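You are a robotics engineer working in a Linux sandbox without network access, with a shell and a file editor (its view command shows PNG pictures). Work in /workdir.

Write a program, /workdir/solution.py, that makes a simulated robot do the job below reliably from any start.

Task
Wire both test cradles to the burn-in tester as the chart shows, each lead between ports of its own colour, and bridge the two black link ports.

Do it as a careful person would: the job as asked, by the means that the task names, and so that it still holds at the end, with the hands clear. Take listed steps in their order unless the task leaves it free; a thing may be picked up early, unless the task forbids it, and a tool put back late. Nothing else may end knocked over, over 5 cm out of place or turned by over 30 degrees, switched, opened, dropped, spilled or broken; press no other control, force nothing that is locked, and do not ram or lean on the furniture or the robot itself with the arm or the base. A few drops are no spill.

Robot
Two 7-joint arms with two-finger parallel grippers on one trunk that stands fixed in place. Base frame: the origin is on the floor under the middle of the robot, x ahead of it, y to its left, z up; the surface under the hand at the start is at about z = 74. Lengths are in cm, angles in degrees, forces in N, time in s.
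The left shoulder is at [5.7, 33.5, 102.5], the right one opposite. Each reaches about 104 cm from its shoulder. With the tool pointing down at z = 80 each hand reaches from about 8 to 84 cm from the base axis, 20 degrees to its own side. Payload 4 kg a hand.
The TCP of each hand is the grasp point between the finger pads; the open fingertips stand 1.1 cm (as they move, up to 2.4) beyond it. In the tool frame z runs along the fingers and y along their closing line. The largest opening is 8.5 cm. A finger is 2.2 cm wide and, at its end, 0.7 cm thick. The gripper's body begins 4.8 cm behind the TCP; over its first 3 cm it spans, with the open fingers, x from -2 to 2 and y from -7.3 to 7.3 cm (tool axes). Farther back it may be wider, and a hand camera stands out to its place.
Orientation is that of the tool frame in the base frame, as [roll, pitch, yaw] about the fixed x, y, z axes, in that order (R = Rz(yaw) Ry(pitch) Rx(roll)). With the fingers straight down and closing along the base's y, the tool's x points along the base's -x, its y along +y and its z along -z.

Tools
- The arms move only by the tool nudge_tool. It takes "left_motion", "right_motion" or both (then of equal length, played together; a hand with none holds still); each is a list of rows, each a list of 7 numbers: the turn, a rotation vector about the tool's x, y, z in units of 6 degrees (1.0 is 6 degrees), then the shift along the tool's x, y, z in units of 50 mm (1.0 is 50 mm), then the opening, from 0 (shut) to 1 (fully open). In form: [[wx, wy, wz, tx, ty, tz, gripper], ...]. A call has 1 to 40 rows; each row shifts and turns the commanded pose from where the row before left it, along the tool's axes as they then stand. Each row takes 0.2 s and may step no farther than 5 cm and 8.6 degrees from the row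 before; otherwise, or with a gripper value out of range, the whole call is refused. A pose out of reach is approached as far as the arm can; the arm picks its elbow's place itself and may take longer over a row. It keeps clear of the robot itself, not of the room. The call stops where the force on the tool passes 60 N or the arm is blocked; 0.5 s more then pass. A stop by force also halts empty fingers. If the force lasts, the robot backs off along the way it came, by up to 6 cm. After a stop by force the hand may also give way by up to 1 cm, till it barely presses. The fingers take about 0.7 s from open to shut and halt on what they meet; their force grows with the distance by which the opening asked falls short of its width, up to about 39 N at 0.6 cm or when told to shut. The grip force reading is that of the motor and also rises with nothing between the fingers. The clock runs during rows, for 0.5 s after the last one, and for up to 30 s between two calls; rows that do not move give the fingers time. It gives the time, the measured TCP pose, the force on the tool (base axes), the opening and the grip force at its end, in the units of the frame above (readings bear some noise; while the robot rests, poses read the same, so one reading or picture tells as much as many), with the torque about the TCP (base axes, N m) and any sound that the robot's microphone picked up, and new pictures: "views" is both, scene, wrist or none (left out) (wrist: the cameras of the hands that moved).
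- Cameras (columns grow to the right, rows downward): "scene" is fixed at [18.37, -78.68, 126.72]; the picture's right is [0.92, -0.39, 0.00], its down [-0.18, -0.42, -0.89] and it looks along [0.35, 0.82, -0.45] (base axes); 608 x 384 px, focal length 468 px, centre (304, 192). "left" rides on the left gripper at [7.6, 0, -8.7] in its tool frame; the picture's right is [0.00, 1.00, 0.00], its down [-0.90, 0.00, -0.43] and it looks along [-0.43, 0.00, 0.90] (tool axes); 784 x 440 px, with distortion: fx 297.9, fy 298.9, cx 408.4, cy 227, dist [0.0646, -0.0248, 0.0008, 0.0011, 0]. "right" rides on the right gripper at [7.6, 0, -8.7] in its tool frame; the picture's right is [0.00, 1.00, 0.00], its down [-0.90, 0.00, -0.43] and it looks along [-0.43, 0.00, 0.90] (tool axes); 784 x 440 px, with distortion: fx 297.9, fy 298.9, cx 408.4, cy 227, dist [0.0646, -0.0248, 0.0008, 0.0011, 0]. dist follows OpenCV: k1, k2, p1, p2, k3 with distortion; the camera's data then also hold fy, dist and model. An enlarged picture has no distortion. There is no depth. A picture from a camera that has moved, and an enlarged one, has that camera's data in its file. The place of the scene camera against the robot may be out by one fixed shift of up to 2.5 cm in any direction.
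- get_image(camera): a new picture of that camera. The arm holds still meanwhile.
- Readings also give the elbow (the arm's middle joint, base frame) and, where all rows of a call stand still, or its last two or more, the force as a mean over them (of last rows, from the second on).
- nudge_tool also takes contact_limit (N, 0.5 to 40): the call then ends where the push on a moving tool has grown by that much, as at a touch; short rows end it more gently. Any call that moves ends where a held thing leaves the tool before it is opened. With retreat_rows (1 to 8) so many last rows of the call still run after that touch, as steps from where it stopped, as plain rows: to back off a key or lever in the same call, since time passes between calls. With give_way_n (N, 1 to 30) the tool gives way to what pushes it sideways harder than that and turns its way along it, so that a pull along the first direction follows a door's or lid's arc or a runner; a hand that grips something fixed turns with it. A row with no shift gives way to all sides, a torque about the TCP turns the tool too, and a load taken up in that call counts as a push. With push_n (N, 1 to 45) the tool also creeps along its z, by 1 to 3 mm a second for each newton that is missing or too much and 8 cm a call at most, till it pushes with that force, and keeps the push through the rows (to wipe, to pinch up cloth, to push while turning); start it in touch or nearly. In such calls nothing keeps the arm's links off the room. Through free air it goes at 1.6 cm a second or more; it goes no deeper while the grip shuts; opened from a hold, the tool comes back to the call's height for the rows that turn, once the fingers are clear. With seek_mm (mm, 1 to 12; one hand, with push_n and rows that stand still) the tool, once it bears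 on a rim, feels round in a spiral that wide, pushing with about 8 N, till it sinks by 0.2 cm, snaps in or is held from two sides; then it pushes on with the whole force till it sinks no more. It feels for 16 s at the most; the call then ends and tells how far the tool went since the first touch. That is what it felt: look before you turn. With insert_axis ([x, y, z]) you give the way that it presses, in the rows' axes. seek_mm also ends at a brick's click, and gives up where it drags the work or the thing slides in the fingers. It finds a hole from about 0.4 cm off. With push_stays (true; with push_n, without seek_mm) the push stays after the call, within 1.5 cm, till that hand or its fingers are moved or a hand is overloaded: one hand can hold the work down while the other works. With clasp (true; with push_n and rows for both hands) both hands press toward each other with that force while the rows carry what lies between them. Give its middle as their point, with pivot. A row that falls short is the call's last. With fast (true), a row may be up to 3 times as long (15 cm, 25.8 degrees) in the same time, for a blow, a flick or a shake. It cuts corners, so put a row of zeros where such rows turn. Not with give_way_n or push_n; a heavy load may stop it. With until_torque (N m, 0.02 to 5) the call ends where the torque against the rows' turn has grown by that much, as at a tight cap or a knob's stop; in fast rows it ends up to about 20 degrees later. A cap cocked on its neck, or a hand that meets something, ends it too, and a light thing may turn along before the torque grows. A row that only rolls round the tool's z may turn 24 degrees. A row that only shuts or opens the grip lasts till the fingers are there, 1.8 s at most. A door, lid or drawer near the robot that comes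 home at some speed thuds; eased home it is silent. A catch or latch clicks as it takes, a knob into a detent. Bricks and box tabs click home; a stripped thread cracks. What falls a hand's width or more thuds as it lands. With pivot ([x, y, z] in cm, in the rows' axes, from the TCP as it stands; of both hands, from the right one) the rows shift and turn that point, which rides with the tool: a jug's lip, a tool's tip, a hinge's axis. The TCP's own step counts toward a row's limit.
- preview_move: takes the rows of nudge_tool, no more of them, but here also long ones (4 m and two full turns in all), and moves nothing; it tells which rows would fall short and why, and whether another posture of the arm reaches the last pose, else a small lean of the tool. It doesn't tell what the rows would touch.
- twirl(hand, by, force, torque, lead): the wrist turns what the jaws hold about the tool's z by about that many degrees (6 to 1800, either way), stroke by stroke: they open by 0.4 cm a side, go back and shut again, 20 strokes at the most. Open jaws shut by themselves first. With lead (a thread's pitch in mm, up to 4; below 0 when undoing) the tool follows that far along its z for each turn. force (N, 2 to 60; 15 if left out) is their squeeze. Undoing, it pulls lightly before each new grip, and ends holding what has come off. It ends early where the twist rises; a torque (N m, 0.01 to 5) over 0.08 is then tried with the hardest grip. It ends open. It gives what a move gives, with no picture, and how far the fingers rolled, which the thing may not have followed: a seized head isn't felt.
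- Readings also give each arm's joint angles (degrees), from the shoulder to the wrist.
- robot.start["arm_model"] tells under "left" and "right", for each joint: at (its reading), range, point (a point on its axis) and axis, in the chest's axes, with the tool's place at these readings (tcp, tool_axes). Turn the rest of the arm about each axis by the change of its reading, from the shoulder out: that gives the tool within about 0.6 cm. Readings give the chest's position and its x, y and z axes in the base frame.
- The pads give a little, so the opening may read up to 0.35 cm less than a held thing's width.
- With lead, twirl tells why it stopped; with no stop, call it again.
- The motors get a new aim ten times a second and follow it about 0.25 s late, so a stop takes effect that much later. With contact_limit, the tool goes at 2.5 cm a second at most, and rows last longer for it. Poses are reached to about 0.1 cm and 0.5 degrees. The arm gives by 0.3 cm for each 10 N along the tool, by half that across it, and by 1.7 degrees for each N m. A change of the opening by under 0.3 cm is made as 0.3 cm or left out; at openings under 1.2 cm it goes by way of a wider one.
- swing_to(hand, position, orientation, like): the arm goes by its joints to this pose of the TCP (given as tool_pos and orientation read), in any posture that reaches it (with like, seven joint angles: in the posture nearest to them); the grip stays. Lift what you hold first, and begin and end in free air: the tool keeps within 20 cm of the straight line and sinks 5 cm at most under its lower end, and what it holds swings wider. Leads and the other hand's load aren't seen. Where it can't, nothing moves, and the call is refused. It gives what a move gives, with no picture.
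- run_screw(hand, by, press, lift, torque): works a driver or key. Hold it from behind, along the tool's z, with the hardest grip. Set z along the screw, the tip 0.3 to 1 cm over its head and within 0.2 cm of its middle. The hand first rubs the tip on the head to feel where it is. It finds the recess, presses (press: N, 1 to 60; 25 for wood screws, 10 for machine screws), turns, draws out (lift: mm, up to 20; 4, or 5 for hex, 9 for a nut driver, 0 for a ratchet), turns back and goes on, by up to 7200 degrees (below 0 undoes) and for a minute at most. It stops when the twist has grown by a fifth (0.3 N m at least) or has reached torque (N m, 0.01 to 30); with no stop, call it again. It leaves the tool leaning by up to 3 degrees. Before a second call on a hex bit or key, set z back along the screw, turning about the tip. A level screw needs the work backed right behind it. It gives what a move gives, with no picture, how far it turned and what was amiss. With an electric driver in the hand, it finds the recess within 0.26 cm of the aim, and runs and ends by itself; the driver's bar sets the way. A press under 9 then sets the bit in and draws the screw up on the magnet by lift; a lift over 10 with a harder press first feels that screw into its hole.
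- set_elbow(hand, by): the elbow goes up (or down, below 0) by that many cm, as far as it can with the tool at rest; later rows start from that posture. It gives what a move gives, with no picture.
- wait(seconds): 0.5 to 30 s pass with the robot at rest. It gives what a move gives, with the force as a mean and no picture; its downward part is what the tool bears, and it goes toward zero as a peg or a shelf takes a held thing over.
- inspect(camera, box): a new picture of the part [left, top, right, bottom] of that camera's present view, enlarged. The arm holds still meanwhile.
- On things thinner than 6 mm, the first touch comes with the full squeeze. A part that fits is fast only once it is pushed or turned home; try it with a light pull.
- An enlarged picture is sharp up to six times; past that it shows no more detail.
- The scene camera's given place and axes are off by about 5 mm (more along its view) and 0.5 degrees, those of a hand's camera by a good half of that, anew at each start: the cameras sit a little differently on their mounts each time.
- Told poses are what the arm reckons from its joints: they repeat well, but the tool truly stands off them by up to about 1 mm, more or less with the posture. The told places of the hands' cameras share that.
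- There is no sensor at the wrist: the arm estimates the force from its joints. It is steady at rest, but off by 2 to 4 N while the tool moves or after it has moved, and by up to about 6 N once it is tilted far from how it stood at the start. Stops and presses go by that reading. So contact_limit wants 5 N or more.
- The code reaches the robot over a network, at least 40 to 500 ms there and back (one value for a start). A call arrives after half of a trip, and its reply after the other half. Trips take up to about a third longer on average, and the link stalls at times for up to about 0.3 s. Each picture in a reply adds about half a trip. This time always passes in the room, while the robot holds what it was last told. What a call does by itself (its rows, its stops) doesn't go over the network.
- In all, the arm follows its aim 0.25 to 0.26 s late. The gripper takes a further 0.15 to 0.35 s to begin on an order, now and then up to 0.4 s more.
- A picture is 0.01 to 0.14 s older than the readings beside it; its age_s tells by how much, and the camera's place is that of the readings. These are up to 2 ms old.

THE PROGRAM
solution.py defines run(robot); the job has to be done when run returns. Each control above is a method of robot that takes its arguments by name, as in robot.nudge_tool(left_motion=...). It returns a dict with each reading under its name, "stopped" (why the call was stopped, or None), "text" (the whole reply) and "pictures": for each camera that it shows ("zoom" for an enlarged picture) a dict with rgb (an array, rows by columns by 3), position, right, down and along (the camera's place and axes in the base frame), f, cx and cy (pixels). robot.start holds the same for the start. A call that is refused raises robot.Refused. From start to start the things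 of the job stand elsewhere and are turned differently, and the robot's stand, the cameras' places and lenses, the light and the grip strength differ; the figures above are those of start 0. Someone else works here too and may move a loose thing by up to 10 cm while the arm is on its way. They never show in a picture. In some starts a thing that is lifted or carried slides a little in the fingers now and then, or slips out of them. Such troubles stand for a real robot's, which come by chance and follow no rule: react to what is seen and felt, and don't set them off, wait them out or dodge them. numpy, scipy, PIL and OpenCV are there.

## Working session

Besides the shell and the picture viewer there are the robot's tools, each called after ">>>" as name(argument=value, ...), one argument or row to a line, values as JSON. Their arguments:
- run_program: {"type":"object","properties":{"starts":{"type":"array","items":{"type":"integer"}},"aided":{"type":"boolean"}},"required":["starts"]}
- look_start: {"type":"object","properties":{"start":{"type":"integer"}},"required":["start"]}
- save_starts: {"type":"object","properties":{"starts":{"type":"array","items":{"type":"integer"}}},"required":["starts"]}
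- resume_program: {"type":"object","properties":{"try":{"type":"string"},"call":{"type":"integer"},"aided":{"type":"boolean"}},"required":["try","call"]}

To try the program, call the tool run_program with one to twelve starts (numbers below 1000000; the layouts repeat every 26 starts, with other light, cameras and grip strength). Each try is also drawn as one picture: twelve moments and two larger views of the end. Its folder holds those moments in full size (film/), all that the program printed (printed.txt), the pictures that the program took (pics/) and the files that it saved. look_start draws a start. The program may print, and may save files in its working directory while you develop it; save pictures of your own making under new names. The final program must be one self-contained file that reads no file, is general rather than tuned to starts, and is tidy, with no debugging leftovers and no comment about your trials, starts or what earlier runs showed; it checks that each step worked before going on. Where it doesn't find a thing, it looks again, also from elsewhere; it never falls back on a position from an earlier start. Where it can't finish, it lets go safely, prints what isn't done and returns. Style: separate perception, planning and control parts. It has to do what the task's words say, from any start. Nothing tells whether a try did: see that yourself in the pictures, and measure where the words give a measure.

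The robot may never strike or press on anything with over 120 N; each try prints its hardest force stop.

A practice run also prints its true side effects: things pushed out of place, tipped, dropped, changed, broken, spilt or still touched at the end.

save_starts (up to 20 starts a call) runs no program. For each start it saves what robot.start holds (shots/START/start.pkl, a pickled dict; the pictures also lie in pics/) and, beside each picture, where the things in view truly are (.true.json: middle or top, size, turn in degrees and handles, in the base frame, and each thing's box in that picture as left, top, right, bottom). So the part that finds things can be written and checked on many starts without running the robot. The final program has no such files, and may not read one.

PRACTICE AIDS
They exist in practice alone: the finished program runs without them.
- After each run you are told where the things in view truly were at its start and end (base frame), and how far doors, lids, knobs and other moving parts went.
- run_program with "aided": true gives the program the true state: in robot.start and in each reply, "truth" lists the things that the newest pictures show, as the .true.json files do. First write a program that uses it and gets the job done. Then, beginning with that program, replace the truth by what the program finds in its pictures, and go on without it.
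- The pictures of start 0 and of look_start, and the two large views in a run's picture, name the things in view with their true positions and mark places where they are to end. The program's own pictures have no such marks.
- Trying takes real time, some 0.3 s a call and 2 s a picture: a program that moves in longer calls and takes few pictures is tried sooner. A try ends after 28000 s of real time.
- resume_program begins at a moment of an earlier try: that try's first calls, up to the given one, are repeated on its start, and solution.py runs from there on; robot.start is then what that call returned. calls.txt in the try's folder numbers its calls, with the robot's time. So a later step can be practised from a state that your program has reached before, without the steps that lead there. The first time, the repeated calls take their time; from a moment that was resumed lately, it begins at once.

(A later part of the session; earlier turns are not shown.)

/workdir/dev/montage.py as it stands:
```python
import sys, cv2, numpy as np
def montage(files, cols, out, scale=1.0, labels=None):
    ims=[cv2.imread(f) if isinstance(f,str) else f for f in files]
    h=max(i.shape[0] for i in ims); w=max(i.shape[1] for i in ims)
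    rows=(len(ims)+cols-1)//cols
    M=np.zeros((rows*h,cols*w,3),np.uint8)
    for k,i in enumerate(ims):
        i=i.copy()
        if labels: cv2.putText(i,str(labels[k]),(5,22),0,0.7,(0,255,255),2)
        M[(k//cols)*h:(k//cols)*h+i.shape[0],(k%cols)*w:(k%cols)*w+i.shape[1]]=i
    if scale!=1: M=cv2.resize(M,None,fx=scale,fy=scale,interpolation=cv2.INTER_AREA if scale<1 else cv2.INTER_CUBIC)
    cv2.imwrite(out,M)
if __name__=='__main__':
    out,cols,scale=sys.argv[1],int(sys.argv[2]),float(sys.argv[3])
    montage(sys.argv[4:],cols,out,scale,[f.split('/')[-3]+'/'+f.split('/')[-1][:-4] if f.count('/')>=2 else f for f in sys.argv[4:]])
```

```bash
cd /workdir; cat src/c_leads.py; cat dev/hooks.py dev/sum.py dev/lg.sh dev/t9.py dev/t8.py dev/story.py dev/pick.py dev/off.py
```

```text
# ======================================================================
# Perception: plugs and cords
# ======================================================================

VOXEL = 0.2
# How far a fit may move a plug along and about its own axes.
LYING_SPREAD = np.array([0.6, 0.6, 0.3, 2.0, 8.0, 15.0])
READY_SPREAD = np.array([0.5, 0.5, 0.02, 0.5, 1.0, 10.0])
HELD_SPREAD = np.array([0.3, 0.15, 0.15, 0.5, 3.0, 1.0])


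@dataclass(eq=False)
class Plug:
    colour: int
    pose: Pose
    port: int = None
    quality: float = 1.0
    partner: "Plug" = None
    cord: np.ndarray = None


@dataclass
class Scene:
    """What one survey shows: the plugs, loose or seated, and points along all the cords."""
    plugs: list
    cords: np.ndarray

    @property
    def loose(self):
        return [plug for plug in self.plugs if plug.port is None]

    @property
    def seated(self):
        return {plug.port: plug for plug in self.plugs if plug.port is not None}


def grid_points(low, high, step):
    ticks = [np.arange(a, b, step, dtype=np.float32) for a, b in zip(low, high)]
    return np.stack(np.meshgrid(*ticks, indexing="ij"), -1).reshape(-1, 3)


def carve(views, label_maps, points):
    """Keep the points that no view shows as empty, with each view's label for them."""
    labels = np.zeros((len(points), 0), np.uint8)
    for view, label_map in zip(views, label_maps):
        seen = view.labels_at(points, label_map)
        points, labels = points[seen > 0], np.column_stack([labels, seen])[seen > 0]
    return points, labels


def by_colour(points, labels):
    """Sort carved points by the colour that most of the views give them."""
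    needed = np.maximum(2, 0.6 * (labels != HIDDEN).sum(1))
    return {colour: points[(labels == colour).sum(1) >= needed] for colour in COLOUR_NAME}


def cord_cores(voxels):
    """The middle of each upright run of voxels."""
    starts = np.flatnonzero(np.linalg.norm(np.diff(voxels, axis=0, prepend=np.zeros((1, 3))), axis=1) > 1.1 * VOXEL)
    return (voxels[starts] + voxels[np.append(starts[1:], len(voxels))[:len(starts)] - 1]) / 2


def find_clutter(views, rig, low, high):
    """The points filled by things that stand on the table and are neither leads nor boxes."""
    maps = []
    for view in views:
        _, saturation, value = cv2.split(cv2.GaussianBlur(view.hsv, (0, 0), 0.8))
        edges = cv2.morphologyEx(value, cv2.MORPH_GRADIENT, np.ones((3, 3), np.uint8)) > 0.09 * view.brightness
        odd = (edges | (saturation > 0.25) | (value > 1.3 * view.brightness)).astype(np.uint8)
        odd[cv2.dilate(view.labels, np.ones((7, 7), np.uint8)) > 0] = 0
        for operation, size in ((cv2.MORPH_CLOSE, 17), (cv2.MORPH_TOPHAT, 55), (cv2.MORPH_OPEN, 15)):
            odd = cv2.morphologyEx(odd, operation, cv2.getStructuringElement(cv2.MORPH_ELLIPSE, (size, size)))
        maps.append(np.where(odd > 0, 1, np.where(view.labels > 0, HIDDEN, 0)).astype(np.uint8))
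    points, labels = carve(views, maps, grid_points([*low[:2], rig.table + 1.5], high, 2 * VOXEL))
    return points[((labels == 1).sum(1) >= 3) & ~rig.in_boxes(points, 2.0)]


def plug_outline(view, pose):
    """Points of the plug's frame along its outline in this view, and their outward normals."""
    hulls = []
    for solid in (PLUG_BODY, PLUG_SLEEVE):
        pixels = view.project(pose.to_world(solid)).astype(np.float32)
        order = cv2.convexHull(pixels, returnPoints=False).ravel()
        hulls.append((solid[np.append(order, order[0])], pixels[np.append(order, order[0])]))
    points, normals = [], []
    for (corners, pixels), (_, other), count in zip(hulls, hulls[::-1], (56, 24)):
        run = np.append(0, np.cumsum(np.linalg.norm(np.diff(pixels, axis=0), axis=1)))
        marks = (np.arange(count) + 0.5) * run[-1] / count
        side = np.searchsorted(run, marks) - 1
        share = ((marks - run[side]) / (run[side + 1] - run[side]))[:, None]
        along = pixels[side + 1] - pixels[side]
        spots = corners[side] + share * (corners[side + 1] - corners[side])
        free = np.array([cv2.pointPolygonTest(other, tuple(map(float, q)), False) < 0
                         for q in pixels[side] + share * along])
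        free &= (abs(spots[:, 0]) < BODY_HALF_LENGTH - 0.1) | (abs(spots[:, 1]) > CORD_RADIUS + 0.05)
        points.append(spots[free])
        normals.append(unit(along[free, ::-1] * [1, -1]))
    return np.vstack(points), np.vstack(normals)


def match_edges(view, colour, pose, reach):
    """Pair the plug's outline with the edges of its colour that lie within reach.

    Returns the outline points, their normals, the edge pixels, the picture's
    scale in pixels a cm, and how many outline points were in plain view.
    """
    points, normals = plug_outline(view, pose)
    pixels = view.project(pose.to_world(points))
    scale = view.focal[0] / view.pose.to_local(pose.p)[2]
    step = max(0.5, scale / 50)
    offsets = step * np.arange(-round(reach * scale / step) - 3, round(reach * scale / step) + 4)
    lines = pixels[:, None] + offsets[:, None] * normals[:, None]
    profile = sample(view.strength(colour), lines)
    fall = np.pad(profile[:, :-4] - profile[:, 4:], ((0, 0), (2, 2)))
    peak = (fall * np.exp(-0.5 * (offsets / (reach * scale)) ** 2)).argmax(1)
    weight = np.maximum(fall, 0) ** 2 * (abs(np.arange(len(offsets)) - peak[:, None]) <= 3) + 1e-12
    edges = pixels + normals * ((weight * offsets).sum(1) / weight.sum(1))[:, None]
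    inside, outside = (sample(view.labels, pixels + normals * scale * k, cv2.INTER_NEAREST, HIDDEN)
                       for k in (-0.15, 0.15))
    plain = np.isin(inside, (0, colour, BLACK)) & (outside != HIDDEN)
    good = plain & (fall[np.arange(len(fall)), peak] > 0.15)
    return points[good], normals[good], edges[good], scale, plain.sum()


def fit_plug(views, colour, guess, spread, reaches=(0.5, 0.3, 0.2)):
    """Refine a plug's pose on its outline in the views; spread says how far each axis may move.

    Returns the pose and the share of the visible outline that it explains.
    """
    def misses(x):
        pose = guess.nudged(x[:6])
        return np.concatenate([((view.project(pose.to_world(points)) - edges) * normals).sum(1) / scale + x[6]
                               for view, (points, normals, edges, scale, _) in zip(views, matches)])

    def residuals(x):
        return np.concatenate([0.5 * soften(misses(x) / 0.05), x / np.append(spread, 0.02)])

    best = np.zeros(7)
    for reach in reaches:
        matches = [match_edges(view, colour, guess.nudged(best[:6]), reach) for view in views]
        best = least_squares(residuals, best, x_scale=np.append(spread, 0.02), max_nfev=8).x
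    visible = sum(match[-1] for match in matches)
    return guess.nudged(best[:6]), (abs(misses(best)) < 0.1).sum() / max(visible, 20 * len(views))


def best_views(views, point):
    """The nearest views in which a point is not hidden."""
    return sorted(views, key=lambda view: (view.labels_at(point) == HIDDEN, np.linalg.norm(view.pose.p - point)))[:4]


def plug_template():
    """Probe points round a lying plug, weighted up where it is and down where it is not."""
    groups = [(np.arange(-1.2, 1.3, 0.4), (-0.5, 0, 0.5), 1.0), ((-1.8, -2.2, -2.6), (0,), 0.3),
              ((1.9, 2.3), (-0.5, 0, 0.5), -0.4), ((-2.0, -2.4), (-0.8, 0.8), -0.2), ((-1, 0, 1), (-1.1, 1.1), -0.25)]
    probes = np.array([(x, y, 0, weight / len(xs) / len(ys)) for xs, ys, weight in groups for x in xs for y in ys])
    return probes[:, :3], probes[:, 3]


def find_loose_plugs(views, colour, voxels, table, doubt):
    """The plugs of one colour that lie on the table or on other leads; with more doubt, weaker signs will do."""
    voxels = voxels[(voxels[:, 2] > table + 0.6) & (voxels[:, 2] < table + 2.2 + 0.6 * doubt)]
    if len(voxels) < 50:
        return []
    origin = voxels.min(0) - [4, 4, 0]
    cells = np.round((voxels - origin) / VOXEL).astype(int)
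    filled = np.zeros(cells.max(0) + [21, 21, 1], np.uint8)
    filled[tuple(cells.T)] = 1
    thick = np.argwhere(ndimage.uniform_filter(filled.astype(np.float32), (5, 5, 1)) > 0.8)
    thick = thick[thick[:, 2] % 2 == 0]
    probes, weights = plug_template()
    yaws = np.arange(-180, 180, 10)
    scores = np.zeros((len(thick), len(yaws)))
    for k, yaw in enumerate(yaws):
        spots = thick[:, None] + np.round(probes @ turn("z", yaw).T / VOXEL).astype(int)
        scores[:, k] = filled[spots[..., 0], spots[..., 1], spots[..., 2]] @ weights
    centres, merit = origin + VOXEL * thick, scores.max(1, initial=0) - 0.015 * thick[:, 2]
    plugs = []
    while len(merit) and merit.max() > 0.75 - 0.06 * doubt:
        best = merit.argmax()
        guess = Pose(centres[best], turn("z", yaws[scores[best].argmax()]))
        pose, quality = fit_plug(best_views(views, guess.p), colour, guess, LYING_SPREAD)
        found = quality > 0.55 - 0.04 * doubt and all(np.linalg.norm(pose.p - plug.pose.p) > 1.0 for plug in plugs)
        if found:
            plugs.append(Plug(colour, pose, quality=quality))
            merit[(abs(pose.to_local(centres)[:, :2]) < [2.2, 0.9]).all(1)] = 0
        merit[(abs(guess.to_local(centres)[:, :2]) < [1.0, 0.6]).all(1)] = 0
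    return plugs


def fit_seated_plug(views, rig, port):
    """The plug that sticks in this port, be it home or not; the body's rear edge tells how far it is in."""
    seat, colour = rig.seat(port), PORT_COLOUR[port]
    outs = np.arange(-0.3, 1.7, 0.02)
    contrast = np.zeros(len(outs))
    for view in views:
        points, _ = plug_outline(view, seat)
        rear = (abs(points[:, 0] + BODY_HALF_LENGTH) < 0.07) & (abs(points[:, 1]) > 0.4)
        for gap in (0.05, 0.12, 0.25):
            inside, outside = (seat.to_world(points[rear] * [1, 0.9, 1] + [k, 0, 0]) - outs[:, None, None] * rig.inward
                               for k in (gap, -gap))
            step = sample(view.strength(colour), view.project(inside)) - sample(view.strength(colour), view.project(outside))
            contrast += (step * (view.labels_at(outside) != HIDDEN)).sum(1)
    return Plug(colour, seat.shifted(-outs[contrast.argmax()] * rig.inward), port)


def find_seated_plugs(views, colour, voxels, rig):
    ports = [port for port, own in enumerate(PORT_COLOUR) if own == colour
             and (abs(rig.seat(port).to_local(voxels) + [0.7, 0, 0]) < [0.6, 0.5, 0.5]).all(1).sum() > 50]
    return [fit_seated_plug(best_views(views, rig.seat(port).p), rig, port) for port in ports]


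def fit_held_plug(view, colour, held):
    """A plug's pose in the tool's frame, also after it has slid between the pads, and the quality of that fit."""
    pose, quality = fit_plug([view], colour, view.tool @ held, HELD_SPREAD)
    if quality < 0.55:
        for ahead, down, pitch in itertools.product((-0.6, 0.0, 0.6), (0.0, 0.5), (-16.0, 0.0, 16.0)):
            guess = (view.tool @ held).nudged([ahead, 0, -down, 0, pitch, 0])
            other, share = fit_plug([view], colour, guess, HELD_SPREAD * [1, 1, 2, 1, 3, 1])
            if share > max(quality, 0.3) + 0.08:
                pose, quality = other, share - 0.08
    return view.tool.inverse() @ pose, quality


def cord_on_pin(view, colour, held):
    """Whether another lead's cord hangs over the front of the plug in the hand."""
    line = [(x, 0, BODY_HALF_WIDTH) for x in np.arange(0.6, BODY_HALF_LENGTH - 0.1, 0.05)]
    line += [(x, 0, PIN_RADIUS) for x in np.arange(BODY_HALF_LENGTH + 0.5, PIN_TIP - 0.2, 0.05)]
    labels = view.labels_at((view.tool @ held).to_world(line))
    return np.isin(labels, [other for other in CHANNEL if other != colour]).sum() >= 4


def trace_cord(plug, others, tree):
    """Follow a plug's cord, seen from above, by a beam search.

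    Returns the cost of arriving at each of the other plugs, and the first stretch of the cord.
    """
    step, bends = 0.5, np.radians([-36, -18, -7, 0, 7, 18, 36])
    ends = [(other.pose.to_world([SLEEVE_END, 0, 0])[:2], unit(other.pose.R[:2, 0])) for other in others]
    tips = plug.pose.to_world([SLEEVE_END, 0, 0])[None, :2]
    headings, costs = np.array([np.arctan2(-plug.pose.R[1, 0], -plug.pose.R[0, 0])]), np.zeros(1)
    arrival, beginnings = np.full(len(others), np.inf), tips[:, None]
    for count in range(1, round(1.1 * CORD_LENGTH / step)):
        parent, bend = np.repeat(np.arange(len(costs)), len(bends)), np.tile(bends, len(costs))
        headings = headings[parent] + bend
        ways = np.column_stack([np.cos(headings), np.sin(headings)])
        tips = tips[parent] + step * ways
        off_cord = np.clip(tree.query(tips, distance_upper_bound=0.7)[0] - 0.15, 0, 0.5)
        costs = costs[parent] + 2 * off_cord + 2 * bend ** 2
        order = costs.argsort()
        states = np.column_stack([tips / 0.3, headings / 0.25]).round()[order] @ [1e8, 1e4, 1]
        keep = order[np.sort(np.unique(states, return_index=True)[1])[:500]]
        tips, headings, costs, ways = tips[keep], headings[keep], costs[keep], ways[keep]
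        if count * step <= 14:
            beginnings = np.concatenate([beginnings[parent[keep]], tips[:, None]], axis=1)
        if count * step > 0.6 * CORD_LENGTH:
            for k, (end, way) in enumerate(ends):
                total = costs + 3 * np.linalg.norm(tips - end, axis=1) + 4 * (1 - ways @ way)
                arrival[k] = min(arrival[k], total.min())
    return arrival, beginnings[0]


def pair_plugs(plugs, voxels, rig):
    """Find out which plugs of one colour share a cord, leaving out the leads that are in at both ends.

    Where a cord cannot be followed, the plugs that are left over on one side belong together.
    """
    used = {plug.port for plug in plugs}
    plugs = [plug for plug in plugs if plug.port is None or MATE[plug.port] not in used]
    if len(plugs) < 2:
        return
    tree = cKDTree(voxels[(np.diff(voxels[:, :2], axis=0, prepend=0) != 0).any(1), :2])
    costs = np.zeros((len(plugs),) * 2)
    for k, plug in enumerate(plugs):
        costs[k], plug.cord = trace_cord(plug, plugs, tree)
    costs = np.minimum(costs, costs.T)
    offsets = [rig.frame.to_local(plug.pose.p)[1] for plug in plugs]
    for a, b in sorted(itertools.combinations(range(len(plugs)), 2), key=lambda pair: costs[pair]):
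        neighbours = plugs[a].colour == BLACK or offsets[a] * offsets[b] > 0 and abs(offsets[a] - offsets[b]) < 30
        if (costs[a, b] < 20 or neighbours) and plugs[a].partner is None and plugs[b].partner is None:
            plugs[a].partner, plugs[b].partner = plugs[b], plugs[a]


def read_scene(views, rig, low, high, doubt):
    """Find the plugs and cords between two corners of the bench."""
    maps = [np.where(view.labels > 0, view.labels, cv2.dilate(view.labels, np.ones((3, 3), np.uint8))) for view in views]
    points, labels = carve(views, maps, grid_points(low, high, VOXEL))
    clear = ~rig.in_boxes(points, 0.5)
    points, labels = points[clear], labels[clear]
    plugs = []
    for colour, voxels in by_colour(points, labels).items():
        seated = find_seated_plugs(views, colour, voxels, rig)
        loose = [plug for plug in find_loose_plugs(views, colour, voxels, rig.table, doubt)
                 if all(np.linalg.norm(plug.pose.p - other.pose.p) > 2.0 for other in seated)]
        room = max(PORT_COLOUR.count(colour) - len(seated), 0)
        found = seated + sorted(loose, key=lambda plug: -plug.quality)[:room]
        pair_plugs(found, voxels, rig)
        plugs += found
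    solids = [plug.pose.to_world(solid) for plug in plugs for solid in (PLUG_BODY, PLUG_SLEEVE)]
    for k, view in enumerate(views):
        labels[view.labels_at(points, view.silhouette(solids, grow=3).astype(np.uint8)) > 0, k] = HIDDEN
    return Scene(plugs, np.vstack([cord_cores(voxels) for voxels in by_colour(points, labels).values()]))




# ---- development hooks ----
import pickle, time, os, sys, traceback
_log = open('log.txt', 'w')
def LOG(*a):
    print(*[np.round(x, 2).tolist() if isinstance(x, np.ndarray) else (round(float(x), 2) if isinstance(x, (float, np.floating)) else x) for x in a], file=_log, flush=True)
_n = [0]; _calls = [0]
_vi = View.__init__
def _view_init(self, picture, camera, tool, opening):
    _vi(self, picture, camera, tool, opening); self.index = _n[0]; _n[0] += 1
    with open('views.pkl', 'ab') as f: pickle.dump((self.index, camera.mount_error, camera.table_colour, tool.p, tool.R, opening), f)
View.__init__ = _view_init
_pl = Arm._play
def _play(self, rows, views='none', **o):
    ok = _pl(self, rows, views, **o); r = self.reply; h = self.hand
    extra = [l for l in r['text'].split('\n') if l and not l.startswith(('left', 'right', 'chest', 'clock'))]
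    LOG('   mv', h[0], 't', r['clock'], len(rows), o, r[h + '_tool_pos'], r[h + '_orientation'], 'F', r[h + '_ft_force'], 'w', self.width, 'j7', r[h + '_joint angles'][6], extra)
    return ok
Arm._play = _play
_rs = read_scene
def read_scene(views, rig, low, high, doubt):
    t = time.time(); sc = _rs(views, rig, low, high, doubt)
    with open('scenes.pkl', 'ab') as f: pickle.dump(([v.index for v in views], rig.ports, low, high, doubt), f)
    LOG('SCENE', views[0].index, 'cpu', time.time() - t, 'wall', int(_wall()), ' '.join('%s%s(%.1f,%.1f,%.1f|%d q%.2f%s)' % (COLOUR_NAME[p.colour][:3], '' if p.port is None else p.port, *(p.pose.p - [0, 0, 74]), p.pose.yaw, p.quality, '' if p.partner else ' single') for p in sc.plugs if p.port is None))
    return sc
def _wall(): return os.fstat(_log.fileno()).st_mtime % 100000
_ps = Planner.steps
def _steps(self, scene, home):
    t = time.time(); r = _ps(self, scene, home); LOG('  plan cpu', time.time() - t, len(r))
    with open('plans.pkl', 'ab') as f: pickle.dump((_n[0], self.clutter, set(home), self.hand), f)
    return r
Planner.steps = _steps
import sys,glob,re
# sum.py prefix [-v] : steps and anything unusual (only unusual steps without -v)
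V='-v' in sys.argv
for d in sorted(glob.glob(f'/workdir/runs/{sys.argv[1]}*')):
    rows=[]; first=None; t=0; n=0; slides=0; w0=w1=None; last=''
    for l in open(d+'/log.txt'):
        l=l.rstrip()
        if l.startswith('   mv'): t=float(l.split()[3])
        if l.startswith('SCENE'):
            first=l.split()[1]; w1=int(l.split()[5]); w0=w0 or w1
        elif l.startswith('STEP'):
            m=re.match(r'STEP (\w+) \[(.*?), (.*?), (.*?)\] (\S+) port (\S+) cost (\S+) (\S+) open (\S+) tip (\S+) entry (.*) place \[(.*?), (.*?), .* rank (\d+)',l)
            c,x,y,z,yaw,port,cost,gc,op,tip,en,px,py,rank=m.groups(); n+=1; slides+=port=='None'
            rows.append([f'{first} {c[:3]}({float(x):.0f},{float(y):.0f}|{yaw})>'+(port if port!="None" else f'({float(px):.0f},{float(py):.0f})')+f' g{float(gc):.1f}'+('' if en=='None' else ' e'+re.sub(r'(\.\d)\d',r'\1',en.replace(', 0.0]',']').replace(' ','')))+(" TOW" if "tow True" in l else "")+(f" r{rank}" if rank!='0' else ''),''])
        elif not rows: continue
        elif l.startswith('  ready'):
            m=re.search(r'q (\S+) \[(.*?), (.*?),',l)
            if m and (float(m[1])<0.55 or abs(float(m[2]))>0.4 or abs(float(m[3]))>0.4): rows[-1][1]+=f' rq{m[1]}({m[2]},{m[3]})'
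        elif l.startswith('  sight'):
            m=re.search(r'sight (\d+) q (\S+) \[(.*?), (.*?), (.*?)\] \[.*?, (.*?),',l)
            if float(m[2])<0.5 or abs(float(m[3]))>0.3 or abs(float(m[5]))>0.2 or abs(float(m[6]))>3: rows[-1][1]+=f' s{m[1]}q{m[2]}({m[3]},{m[5]},{m[6]})'
        elif l.startswith('  hole None'): rows[-1][1]+=' nohole'
        elif l.startswith('  seek'): rows[-1][1]+=' SEEK'+l.split()[-1]
        elif l.startswith('  HOME'): last=l.split()[3]
        elif l.startswith('  relaxed'):
            p=l.split()
            if abs(float(p[2]))>0.2 or float(p[2])>0.12 or last!='True': rows[-1][1]+=f' home{p[1]}({p[2]},{p[3]}){last[0]}'
        elif l.startswith(('FAILED','NOSTEP','NOTE','OUT (')): rows[-1][1]+=' '+l
        elif 'passed its limit' in l: rows[-1][1]+=' FORCESTOP'
    pr=open(d+'/printed.txt').read().strip().split('\n')[-1][:150] if glob.glob(d+'/printed.txt') else '?'
    print('==',d.split('/')[-1],'L%d'%(int(d.split('start')[-1])%26),n,'steps',slides,'slides','t',t,'wall',w0,w1,pr)
    for a,b in rows:
        if V or b: print(' ',a+b)
#!/bin/bash
# lg.sh run : log without moves
grep -v "^   mv" /workdir/runs/$1/log.txt | cut -c1-${2:-260}
from off import *
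# t9.py run:first ... : two top views of a survey near a point
ims=[];lab=[]
for a in sys.argv[1:]:
    n,i=a.split(':'); R=Run(n); i=int(i); idx,ports,low,high,_=min(R.S,key=lambda x:abs(x[0][0]-i)); rig=Rig(ports); s=1 if low[1]-rig.frame.p[1]>-30 else -1; yc=rig.frame.p[1]+s*19
    j=min(idx,key=lambda i:np.linalg.norm(R.V[i][3][:2]-[rig.frame.p[0]-7,yc]))
    ims.append(topview(R.view(j),rig,yc,20,11,1.0,(-24,3))); lab.append(f'{n[9:]}:{idx[0]}')
montage(ims,4,'/workdir/view/m1.png',1,lab)
from off import *
# t8.py run:first ... : best steps
for a in sys.argv[1:]:
    n,i=a.split(':'); R=Run(n); i=min(R.S,key=lambda x:abs(x[0][0]-int(i)))[0][0]
    views,rig,low,high,d=R.args(i); sc=read_scene(views,rig,low,high,0); t=time.time(); hand='left' if low[1]-rig.frame.p[1]>-30 else 'right'
    P=Planner(rig,np.zeros((0,3)),hand); st=P.steps(sc,set(sc.seated)); print(n,i,'%.1fs'%(time.time()-t),len(st),[(COLOUR_NAME[p.colour][:3],p.pose.p[:2].round().tolist(),round(p.pose.yaw),p.partner is not None) for p in sc.loose] if len(sc.loose)<4 else ''); seen=set()
    for s in st:
        k=(s.plug,s.port,s.grasp.tow is None)
        if k not in seen and len(seen)<3:
            seen.add(k); print('   ',COLOUR_NAME[s.plug.colour],s.plug.pose.p[:2].round(1),round(s.plug.pose.yaw),s.port,'%.1f g%.1f'%(s.cost,s.grasp.cost),s.grasp.entry,s.place.p[:2] if s.port is None else '','' if s.grasp.tow is None else ('TOW',s.grasp.tool.p[:2]))
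from off import *
# story.py run [first last] : one top view for each survey
R=Run(sys.argv[1]); a,b=(int(sys.argv[2]),int(sys.argv[3])) if len(sys.argv)>2 else (0,9999); ims=[];lab=[]
for idx,ports,low,high,pl in R.S:
    if not a<=idx[0]<=b: continue
    rig=Rig(ports); s=1 if low[1]-rig.frame.p[1]>-30 else -1; yc=rig.frame.p[1]+s*17
    i=min(idx,key=lambda i:np.linalg.norm(R.V[i][3][:2]-[rig.frame.p[0]-12,yc]))
    ims.append(topview(R.view(i),rig,yc,22,8.6,1.5,(-27,3))); lab.append(idx[0])
montage(ims,5,'/workdir/view/m1.png',1,lab)
import sys,glob
sys.path.insert(0,'/workdir/dev')
from montage import montage
# pick.py cols scale run:idx,idx ...
files=[];lab=[]
for a in sys.argv[3:]:
    run,idx=a.split(':'); fs=[f for f in sorted(glob.glob(f'/workdir/runs/{run}/pics/*.png'),key=lambda f:(int(f.split('/')[-1].split('_')[0]),f)) if '/000_' not in f]
    for i in idx.split(','):
        ii=range(int(i.split('~')[0]),int(i.split('~')[1])+1) if '~' in i else [int(i)]
        for j in ii: files.append(fs[j]); lab.append(f'{run[4:]}:{j}')
montage(files,int(sys.argv[1]),'/workdir/view/m1.png',float(sys.argv[2]),lab)
import sys,glob,json,os,time
sys.path.insert(0,'/workdir/dev')
import cam as _cam
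from montage import montage
LOG=lambda *a:None; _n=[0]
for _f in sorted(glob.glob('/workdir/src/*.py')): exec(compile(open(_f).read(),_f,'exec'))
np.set_printoptions(precision=2,suppress=True,linewidth=160)
def files(run): return [f for f in sorted(glob.glob(f'/workdir/runs/{run}/pics/*.png'),key=lambda f:(int(f.split('/')[-1].split('_')[0]),f)) if '/000_' not in f]
_a=np.radians(25.53)
MOUNT=Pose([7.6,0,-8.69],np.array([[0,1,0],[-np.cos(_a),0,-np.sin(_a)],[-np.sin(_a),0,np.cos(_a)]]).T)
def mkview(f,camera,opening=8.5):
    p=_cam.load(f); told=Pose(p['position'],np.column_stack([p['right'],p['down'],p['along']]))
    return View(p,camera,told@MOUNT.inverse(),opening)
PAL=np.zeros((256,3),np.uint8); PAL[0]=(200,200,200); PAL[1]=(0,0,255);PAL[2]=(255,0,0);PAL[3]=(0,180,0);PAL[4]=(0,220,255);PAL[5]=(0,0,0);PAL[9]=(255,0,255)
def bgr(v): return np.ascontiguousarray((v.rgb*140).clip(0,255).astype(np.uint8)[:,:,::-1])
def calib006(s):
    F=files(f'006_start{s}'); cams={'left':Camera(),'right':Camera()}
    rig0=find_rig(mkview(F[0],cams['left'])); out={}
    for h,o in(('left',1),('right',12)):
        if h=='right': mkview(F[20],cams[h])
        vs=[mkview(f,cams[h]) for f in F[o:o+7]]
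        e,rig,sup=calibrate(vs,rig0); cams[h].mount_error=e
        out[h]=(cams[h],rig,sup,F[o:o+11])
    return out
def draw_scene(sc,rig,low,high,clutter=None,res=12):
    W,H=int((high[1]-low[1])*res),int((high[0]-low[0])*res); im=np.full((H,W,3),225,np.uint8)
    px=lambda P:np.column_stack([(high[1]-P[:,1])*res,(high[0]-P[:,0])*res]).astype(int)
    P=sc.cords[np.argsort(sc.cords[:,2])]
    if clutter is not None:
        for q in px(clutter): cv2.circle(im,tuple(q),2,(200,120,200),-1)
    for q,p in zip(px(P),P):
        c=cv2.applyColorMap(np.uint8([[np.clip((p[2]-rig.table)/5*255,0,255)]]),cv2.COLORMAP_JET)[0,0]
        cv2.rectangle(im,tuple(q-1),tuple(q+1),tuple(map(int,c)),-1)
    for q in px(rig.ports): cv2.circle(im,tuple(q),3,(0,0,0),1)
    for p in sc.plugs:
        o=px(p.pose.to_world([[1.4,.65,0],[1.4,0,0],[3,0,0],[1.4,0,0],[1.4,-.65,0],[-1.4,-.65,0],[-1.4,.65,0]])); cv2.polylines(im,[o.astype(np.int32)],True,(255,0,255),1)
        if p.partner is not None: cv2.line(im,*map(tuple,px(np.array([p.pose.p,p.partner.pose.p]))),(255,200,0),1)
    return im
import pickle
def _loadall(f):
    out=[]
    with open(f,'rb') as fh:
        while True:
            try: out.append(pickle.load(fh))
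            except EOFError: return out
class Run:
    def __init__(s,name):
        s.name=name; d=f'/workdir/runs/{name}'; s.F=files(name); s.V=_loadall(d+'/views.pkl'); s.S=_loadall(d+'/scenes.pkl')
    def view(s,i):
        _,e,tc,p,R,o=s.V[i]; v=View(_cam.load(s.F[i]),Camera(e,tc),Pose(p,R),o); v.index=i; return v
    def args(s,first):
        idx,ports,low,high,plugged=next(x for x in s.S if x[0][0]==first)
        return [s.view(i) for i in idx],Rig(ports),low,high,plugged
def topview(v,rig,yc,hw=22,res=11,z=0.6,xr=(-32,4)):
    xs=rig.frame.p[0]+np.arange(xr[1],xr[0],-1/res); ys=np.arange(yc+hw,yc-hw,-1/res)
    X,Y=np.meshgrid(xs,ys,indexing='ij')
    return np.ascontiguousarray(sample(bgr(v),v.project(np.stack([X,Y,np.full_like(X,rig.table+z)],-1))))
```

```bash
cd /workdir; cat src/b_view.py
```

```text
# ======================================================================
# Perception: pictures
# ======================================================================

HIDDEN = 9


@dataclass
class Camera:
    """What has been learnt about one hand camera."""
    mount_error: np.ndarray = field(default_factory=lambda: np.zeros(6))
    table_colour: np.ndarray = None


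class View:
    """One picture of a hand camera, with the tool's pose and opening at that time."""

    def __init__(self, picture, camera, tool, opening):
        axes = np.column_stack([picture["right"], picture["down"], picture["along"]])
        self.told = Pose(picture["position"], Rotation.from_matrix(axes).as_matrix())
        self.pose = self.told.nudged(camera.mount_error)
        self.tool, self.opening = tool, opening
        self.focal = np.array([picture["f"], picture.get("fy", picture["f"])])
        self.centre = np.array([picture["cx"], picture["cy"]])
        self.dist = np.array(picture.get("dist", np.zeros(5)), float)
        rgb = np.asarray(picture["rgb"], np.float32)
        self.size = np.array(rgb.shape[1::-1])
        if camera.table_colour is None:
            camera.table_colour = np.median(rgb[20:150, 200:600].reshape(-1, 3), axis=0)
        self.rgb = rgb / camera.table_colour.astype(np.float32)
        self.fingers = self.silhouette([tool.to_world(s) for s in finger_solids(opening)], grow=5)
        self.hsv = cv2.cvtColor(cv2.GaussianBlur(self.rgb, (0, 0), 0.6), cv2.COLOR_RGB2HSV)
        self.brightness = min(float(np.median(self.hsv[..., 2][~self.fingers & (self.hsv[..., 1] < 0.2)])), 1.1)
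        self.labels = self._classify()
        self._strengths = {}

    def _classify(self):
        """Each pixel's lead colour, 0 for none and HIDDEN where a finger is."""
        hue, saturation, value = cv2.split(self.hsv)
        labels = np.zeros(hue.shape, np.uint8)
        labels[value < 0.5 * self.brightness] = BLACK
        for colour, (low, high) in HUE_RANGE.items():
            labels[((hue - low) % 360 < high - low) & (saturation > 0.3) & (saturation * value > 0.15)] = colour
        labels[self.fingers] = HIDDEN
        return labels

    def strength(self, colour):
        """How much each pixel looks like a lead of this colour, from 0 to 1."""
        if colour not in self._strengths:
            hue, saturation, value = cv2.split(self.hsv)
            if colour == BLACK:
                strength = (0.85 - value / self.brightness) / 0.5
            else:
                off = (wrap(hue - sum(HUE_RANGE[colour]) / 2) / 24) ** 2
                strength = saturation * value * np.exp(-off * off) / (0.35 + 0.2 * self.brightness)
            self._strengths[colour] = np.clip(strength, 0, 1)
        return self._strengths[colour]

    def _distort(self, x, y):
        k1, k2, p1, p2, k3 = self.dist
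        r2 = np.minimum(x * x + y * y, 3.0)
        gain = 1 + r2 * (k1 + r2 * (k2 + r2 * k3))
        return (x * gain + 2 * p1 * x * y + p2 * (r2 + 2 * x * x),
                y * gain + 2 * p2 * x * y + p1 * (r2 + 2 * y * y))

    def project(self, points, pose=None):
        local = (pose or self.pose).to_local(points)
        depth = np.maximum(local[..., 2], 0.5)
        return np.stack(self._distort(local[..., 0] / depth, local[..., 1] / depth), -1) * self.focal + self.centre

    def rays(self, pixels):
        seen = (np.asarray(pixels, float) - self.centre) / self.focal
        ideal = seen.copy()
        for _ in range(8):
            ideal += seen - np.stack(self._distort(ideal[..., 0], ideal[..., 1]), -1)
        return np.concatenate([ideal, np.ones_like(ideal[..., :1])], -1) @ self.pose.R.T

    def on_level(self, pixels, z):
        """Where the pixels' rays meet the level plane at height z."""
        rays = self.rays(pixels)
        return self.pose.p + rays * ((z - self.pose.p[2]) / np.minimum(rays[..., 2:], -1e-3))

    def silhouette(self, solids, grow=0):
        mask = np.zeros(self.size[::-1], np.uint8)
        for solid in solids:
            outline = cv2.convexHull(np.round(self.project(solid) - 0.5).clip(-9e3, 9e3).astype(np.int32))
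            cv2.fillConvexPoly(mask, outline, 1)
        return cv2.dilate(mask, np.ones((2 * grow + 1,) * 2, np.uint8)) > 0

    def labels_at(self, points, labels=None):
        return sample(self.labels if labels is None else labels, self.project(points), cv2.INTER_NEAREST, HIDDEN)


def sample(image, pixels, mode=cv2.INTER_LINEAR, outside=0):
    """The image's values at an array of pixel positions of any shape."""
    shape, flat = pixels.shape[:-1], pixels.reshape(-1, 2).astype(np.float32) - 0.5
    padded = np.zeros((len(flat) // 1024 + 1, 1024, 2), np.float32)
    padded.reshape(-1, 2)[:len(flat)] = flat
    values = cv2.remap(image, padded, None, mode, borderMode=cv2.BORDER_CONSTANT, borderValue=outside)
    return values.reshape((-1,) + image.shape[2:])[:len(flat)].reshape(shape + image.shape[2:])


# ======================================================================
# Perception: ports
# ======================================================================

class Rig:
    """The row of ports and the three boxes that carry them."""

    def __init__(self, ports):
        self.ports = np.array(ports, float)
        along = np.linalg.svd(self.ports[:, :2] - self.ports[:, :2].mean(0))[2][0]
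        self.yaw = np.degrees(np.arctan(-along[0] / along[1]))
        self.table = np.median(self.ports[:, 2]) - PORT_HEIGHT
        self.frame = Pose([*self.ports[:, :2].mean(0), self.table], turn("z", self.yaw))
        self.inward, self.leftward = self.frame.R[:, 0], self.frame.R[:, 1]

    def port_pose(self, port):
        return Pose(self.ports[port], self.frame.R)

    def seat(self, port):
        """The pose of a plug that is home in this port."""
        return self.port_pose(port).shifted(-BODY_HALF_LENGTH * self.inward)

    def depth(self, points):
        """How far points lie in front of the panels."""
        return -self.frame.to_local(points)[..., 0]

    def shortfall(self, port, pose):
        """How far a plug in this pose has still to go into the port."""
        return (self.seat(port).p - pose.p) @ self.inward

    def boxes(self):
        """The low and high corner of each box, in the rig's frame."""
        offsets = self.frame.to_local(self.ports)[:, 1]
        for panel, height in PANEL_HEIGHT.items():
            span = offsets[np.array(PORT_PANEL) == panel]
            yield np.array([0, span.min() - PANEL_BORDER, 0]), np.array([PANEL_DEPTH, span.max() + PANEL_BORDER, height])

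    def in_boxes(self, points, margin=0.0):
        local = self.frame.to_local(points)
        return np.any([((local > low - margin) & (local < high + margin)).all(-1) for low, high in self.boxes()], 0)


def find_rig(view):
    """A rough port map from one picture that shows all four channels, or None."""
    spots = {}
    for colour in CHANNEL:
        _, _, stats, centres = cv2.connectedComponentsWithStats((view.labels == colour).astype(np.uint8))
        plausible = (stats[:, 4] > 25) & (stats[:, 4] < 900)
        spots[colour] = view.on_level(centres[plausible] + 0.5, NOMINAL_TABLE + PORT_HEIGHT)
    channels = []
    for first in spots[RED]:
        row = [first]
        for colour in CHANNEL[1:]:
            gaps = np.linalg.norm(spots[colour] - (row[-1] - [0, PORT_PITCH, 0]), axis=1)
            if len(gaps) and gaps.min() < 0.9:
                row.append(spots[colour][gaps.argmin()])
        if len(row) == len(CHANNEL):
            channels.append(np.array(row))
    channels.sort(key=lambda row: -row[0, 1])
    for rows in itertools.combinations(channels, 4):
        middle = (rows[1][-1] + rows[2][0]) / 2
        half = unit(rows[1][-1] - rows[2][0]) * PORT_PITCH / 2
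        rig = Rig(np.vstack([rows[0], rows[1], middle + half, middle - half, rows[2], rows[3]]))
        if abs(rig.frame.to_local(rig.ports)[:, 0]).max() < 1.0:
            return rig
    return None


def locate_port(view, guess, radius, search):
    """The pixel of an empty port's middle near the guessed pose, or None.

    The panel is rectified and matched with the port's pattern out to the
    given radius; in the weakest colour channel all ports look alike.
    """
    step = radius / 30
    ticks = step * np.arange(-30 - round(search / step), 31 + round(search / step))
    pixels = view.project(guess.to_world(np.stack(np.broadcast_arrays(0.0, ticks[None], ticks[:, None]), -1)))
    patch = sample(view.rgb.min(2), pixels)
    r = step * np.hypot(*np.mgrid[-30:31, -30:31])
    pattern = np.select([r < HOLE_RADIUS, r < RING_RADIUS, r < DISC_RADIUS], [0.25, 0.8, 0.27], 1.0)
    match = cv2.matchTemplate(patch, cv2.GaussianBlur(pattern.astype(np.float32), (0, 0), 0.04 / step),
                              cv2.TM_CCOEFF_NORMED)
    row, col = np.unravel_index(match.argmax(), match.shape)
    if match[row, col] < 0.6 or not (0 < row < len(match) - 1 and 0 < col < len(match) - 1):
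        return None
    offset = [ticks[30 + i] + step * (c - a) / (2 * (2 * b - a - c) + 1e-9)
              for i, (a, b, c) in ((col, match[row, col - 1:col + 2]), (row, match[row - 1:row + 2, col]))]
    return view.project(guess.to_world([0.0, *offset]))


def sight_ports(view, rig, search):
    """The numbers and pixels of the empty ports that this view shows well."""
    corners = 1.6 * np.array([(0, a, b) for a in (-1, 0, 1) for b in (-1, 0, 1)])
    found = {k: locate_port(view, rig.port_pose(k), 1.25, search) for k in range(len(rig.ports))
             if (view.labels_at(rig.port_pose(k).to_world(corners)) != HIDDEN).all()
             and unit(rig.ports[k] - view.pose.p) @ rig.inward > 0.45}
    ports = [k for k in found if found[k] is not None]
    return ports, np.array([found[k] for k in ports]).reshape(-1, 2)


def calibrate(views, rig):
    """Fit the camera's mounting error and the ports to pictures from several sides.

    Returns the error, the port map in this arm's own reckoning and the number
    of sightings of each port that agree with the fit.
    """
    frame, offsets = rig.frame, rig.frame.to_local(rig.ports)[:, 1]
    nominal = np.column_stack([np.zeros(len(offsets)), offsets, np.full(len(offsets), PORT_HEIGHT)])
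    spread = np.concatenate([[0.3] * 3 + [0.4] * 3, [1, 1, 0.02, 0.05, 0.01, 1], [0.02, 0.3, 0.02] * len(offsets)])
    expected = np.zeros(len(spread))
    expected[8] = NOMINAL_TABLE - rig.table

    def ports_of(x):
        return frame.nudged(x[6:12]).to_world(nominal + x[12:].reshape(-1, 3))

    def misses(x):
        ports = ports_of(x)
        return [view.project(ports[seen], view.told.nudged(x[:6])) - pixels
                for view, (seen, pixels) in zip(views, sightings)]

    def residuals(x):
        pitches = np.diff(offsets + x[13::3])[abs(np.diff(offsets) + PORT_PITCH) < 0.5] + PORT_PITCH
        return np.concatenate([soften(miss.ravel() / 0.8) for miss in misses(x)]
                              + [(x - expected) / spread, pitches / 0.02])

    best = expected
    for search in (1.4, 0.6):
        sightings = [sight_ports(view, rig, search) for view in views]
        best = least_squares(residuals, best, x_scale=spread, max_nfev=15).x
        rig = Rig(ports_of(best))
        for view in views:
            view.pose = view.told.nudged(best[:6])
    support = np.zeros(len(offsets), int)
    for (seen, _), miss in zip(sightings, misses(best)):
        support[seen] += np.linalg.norm(miss, axis=1) < 2.5
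    return best[:6], rig, support
```

```bash
cd /workdir; ls runs/011_start113 runs/011_start113/film; cd dev; python sum.py 011_start109; python sum.py 011_start116; python sum.py 011_start112
```

```text
runs/011_start113:
calls.txt
film
film.png
log.txt
pics
plans.pkl
printed.txt
scenes.pkl
solution.py
views.pkl

runs/011_start113/film:
00_0s.png
01_51s.png
02_91s.png
03_149s.png
04_216s.png
05_342s.png
06_479s.png
07_705s.png
08_835s.png
09_1026s.png
10_1203s.png
11_1445s.png
== 011_start109 L5 56 steps 38 slides t 2327.9 wall 53646 56851 All nine leads are plugged in.
  64 bla(54,6|6)>8 g0.0 SEEK-1.06
  81 bla(54,-1|1)>(54,3) g0.2 rq0.79(-0.43,0.09)
  116 bla(55,-1|-3)>(56,2) g0.7 rq0.0(0.0,0.0) FAILED the plug is not where it was
  133 blu(55,10|-49)>5 g0.0 SEEK-0.94
  190 bla(55,-1|-3)>(55,3) g0.7 rq0.0(0.0,0.0) FAILED the plug is not where it was
  204 bla(55,-1|-3)>(56,1) g1.2 e[2.0,-0.1] rq0.82(-0.41,0.04)
  232 bla(55,-1|-5)>(52,2) g0.7 rq0.0(0.0,0.0) FAILED the plug is not where it was
  239 bla(55,-1|-5)>(54,2) g1.7 e[-1.6,1.1] rq0.0(0.0,0.0) FAILED the plug is not where it was
  296 bla(55,-2|-19)>(52,1) g0.3 rq0.69(-0.47,0.05)
  303 bla(55,-2|-19)>(54,1) g0.3 rq0.62(-0.45,0.09)
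  331 bla(52,-3|-34)>(54,-1) g0.2 rq0.72(-0.79,0.1)
  386 red(53,-22|-59)>14 g0.0 SEEK-0.97
  396 yel(54,-9|-11)>13 g0.0 SEEK-0.9
  406 yel(59,-16|-12)>17 g1.3 e[0.2,1.1] SEEK-0.9
  426 blu(54,-13|-49)>15 g1.6 e[-0.6,-1.8] NOSTEP 0 NOSTEP 0
== 011_start116 L12 42 steps 23 slides t 2137.4 wall 53607 56590 All nine leads are plugged in.
  54 yel(50,21|10)>3 g0.1 SEEK-0.99
  74 bla(57,-1|-26)>(54,4) g0.3 rq0.44(-0.29,0.35)
  81 red(49,26|-1)>4 g1.8 e[0.0,2.0] SEEK-1.31
  91 red(53,33|44)>0 g0.0 SEEK-0.97
  144 gre(61,24|12)>(58,22) g2.5 e[0.3,1.1] TOW NOTE snag 1
  157 gre(60,21|-4)>6 g1.2 NOSTEP 0 NOSTEP 0
  179 bla(57,-1|-26)>(53,1) g0.3 NOSTEP 0 NOSTEP 0
  198 bla(55,-0|-28)>(55,2) g0.2 NOSTEP 0 NOSTEP 0
  217 bla(56,-1|-32)>(55,3) g0.4 rq0.35(-0.06,0.03) FAILED the plug is not where it was NOSTEP 0 NOSTEP 0
  307 bla(57,-0|-29)>9 g1.2 rq0.44(-0.07,-0.05) FAILED the fingers came down on something
  314 bla(57,-0|-29)>9 g1.4 e[0.9,1.7] rq0.43(-0.04,-0.03)
  351 yel(54,-10|-2)>13 g0.0 home360(0.15,0.32)F NOTE regrip
== 011_start112 L8 33 steps 13 slides t 1810.0 wall 53630 56551 All nine leads are plugged in.
  53 red(52,23|-11)>0 g1.4 e[-0.2,-1.1] s60q0.47(0.46,-0.16,-16.7) SEEK-2.06 FAILED the plug would not come out again
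  62 red(65,28|-17)>0 g0.0 SEEK-1.11
  89 yel(63,33|31)>3 g2.0 e[0.0,-2.0] rq1.0(-0.24,0.43) s96q0.85(-0.46,-0.09,-0.64)
  129 blu(66,12|-41)>(63,20) g5.6 e[-1.0,-5.4] FAILED something is in the way of the fingers
  135 blu(66,12|-40)>(60,13) g3.8 e[-3.1,4.5] TOW NOTE snag 1 NOTE snag -2 NOTE snag 0
  141 blu(67,11|-36)>(59,8) g3.3 e[-1.8,2.3] TOW NOTE snag 1
  147 blu(67,11|-21)>(59,15) g3.5 e[-1.8,2.3] TOW NOTE snag 1 NOTE snag -2 NOTE snag 0 FORCESTOP
  153 blu(67,12|-19)>(58,10) g4.0 e[-1.9,2.2] TOW NOTE snag 1 NOTE snag -2 NOTE snag 0 FORCESTOP OUT (7, np.float64(0.34))
  159 yel(68,9|0)>7 g0.0 home165(0.15,0.1)F NOTE pull 0.33 8.9 home166(0.15,0.12)F
  268 yel(64,-17|-14)>17 g1.6 e[0.3,1.1] SEEK-1.27
```

```bash
cd /workdir/dev; python t9.py 011_start109:81 011_start109:116 011_start109:232 011_start109:331 011_start116:74 011_start116:179 011_start116:217 011_start116:307; grep -E "^SCENE (75|110|226) " ../runs/011_start109/log.txt | cut -c1-700
```

```text
(no output)
```

View /workdir/view/m1.png

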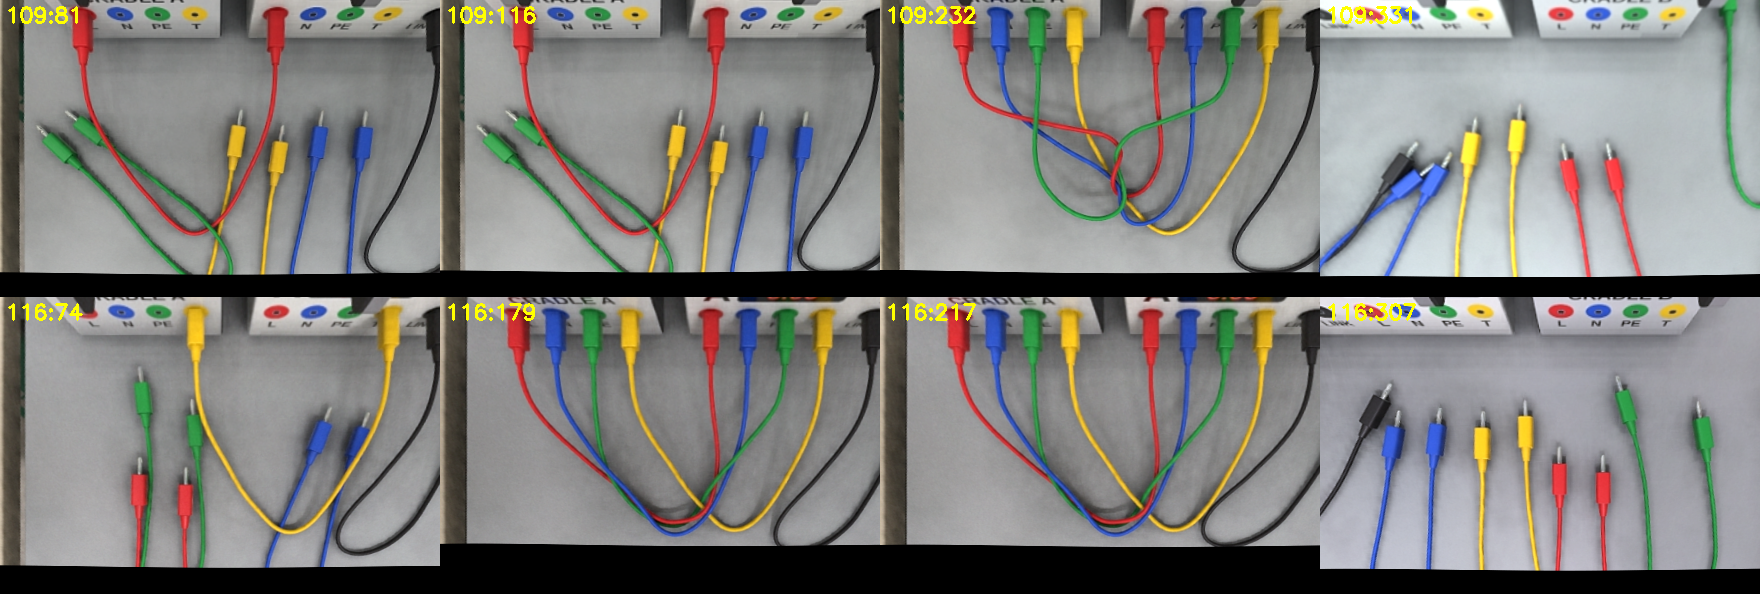

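```bash
cd /workdir/dev; python sum.py 011_start109 -v | cut -c1-110 | awk 'NR>1{printf "%s;", $0}' | sed 's/  / /g' | cut -c1-3000; echo; python pick.py 4 0.55 011_start109:87,122,196,238 011_start116:80,223,313,320
```

```text
 9 gre(56,34|11)>(55,34) g0.1; 16 red(56,29|-12)>(55,28) g0.1; 23 blu(56,9|-7)>(54,10) g0.0; 30 blu(57,13|-7)>(54,14) g0.0; 37 gre(56,38|11)>(54,37) g0.1; 44 red(55,25|-12)>4 g0.0; 54 red(60,30|20)>0 g0.0; 64 bla(54,6|6)>8 g0.0 SEEK-1.06; 74 bla(54,-1|3)>(54,2) g0.2; 81 bla(54,-1|1)>(54,3) g0.2 rq0.79(-0.43,0.09); 88 bla(54,-1|-1)>(54,1) g0.4; 95 bla(54,-1|-2)>(56,2) g0.2; 102 bla(55,-1|-2)>(54,2) g1.2 e[2.0,-0.0]; 109 bla(55,-1|-3)>(53,3) g0.6; 116 bla(55,-1|-3)>(56,2) g0.7 rq0.0(0.0,0.0) FAILED the plug is not where it was; 123 blu(55,14|-9)>1 g0.0; 133 blu(55,10|-49)>5 g0.0 SEEK-0.94; 143 yel(53,17|-9)>7 g2.2 e[-1.2,-1.5]; 153 yel(56,21|45)>3 g1.1 e[-0.3,1.1]; 163 gre(57,36|65)>6 g1.8 e[0.5,1.0]; 173 gre(57,40|65)>2 g1.0 e[-0.8,-1.8]; 183 bla(55,-1|-2)>(54,2) g1.2 e[1.0,1.7]; 190 bla(55,-1|-3)>(55,3) g0.7 rq0.0(0.0,0.0) FAILED the plug is not where it was; 197 bla(55,-1|-2)>(54,2) g1.2 e[-1.6,1.0]; 204 bla(55,-1|-3)>(56,1) g1.2 e[2.0,-0.1] rq0.82(-0.41,0.04); 211 bla(55,-1|-4)>(52,2) g0.2; 218 bla(55,-1|-5)>(50,3) g0.2; 225 bla(55,-1|-4)>(55,3) g1.2 e[2.0,-0.1]; 232 bla(55,-1|-5)>(52,2) g0.7 rq0.0(0.0,0.0) FAILED the plug is not where it was; 239 bla(55,-1|-5)>(54,2) g1.7 e[-1.6,1.1] rq0.0(0.0,0.0) FAILED the plug is not where it was; 254 bla(55,-1|-6)>(54,2) g0.2; 261 bla(55,-1|-5)>(51,2) g0.2; 268 bla(55,-1|-7)>(55,3) g0.2; 275 bla(55,-1|-7)>(54,2) g1.2 e[1.9,-0.2]; 282 bla(55,-1|-6)>(54,2) g1.2 e[1.1,1.6]; 289 blu(56,-2|-21)>(52,-3) g0.1; 296 bla(55,-2|-19)>(52,1) g0.3 rq0.69(-0.47,0.05); 303 bla(55,-2|-19)>(54,1) g0.3 rq0.62(-0.45,0.09);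 310 blu(55,-6|-13)>(53,-6) g0.1; 317 yel(56,-10|-6)>(52,-9) g0.0; 324 blu(55,-3|-35)>(49,-3) g0.2; 331 bla(52,-3|-34)>(54,-1) g0.2 rq0.72(-0.79,0.1); 338 bla(53,-3|-34)>(55,-1) g0.1; 345 bla(54,-2|-28)>(56,-1) g0.1; 352 bla(55,-2|-24)>9 g1.0; 362 yel(54,-9|-9)>(53,-10) g0.1; 369 blu(51,-6|-41)>(50,-6) g0.0; 376 red(52,-18|13)>10 g0.0; 386 red(53,-22|-59)>14 g0.0 SEEK-0.97; 396 yel(54,-9|-11)>13 g0.0 SEEK-0.9; 406 yel(59,-16|-12)>17 g1.3 e[0.2,1.1] SEEK-0.9; 416 blu(53,-4|-50)>11 g1.0 e[-0.7,0.9]; 426 blu(54,-13|-49)>15 g1.6 e[-0.6,-1.8] NOSTEP 0 NOSTEP 0; 448 gre(67,-37|4)>16 g0.0; 458 gre(61,-31|-44)>(55,-30) g0.0; 465 gre(58,-31|-70)>12 g0.4;
```

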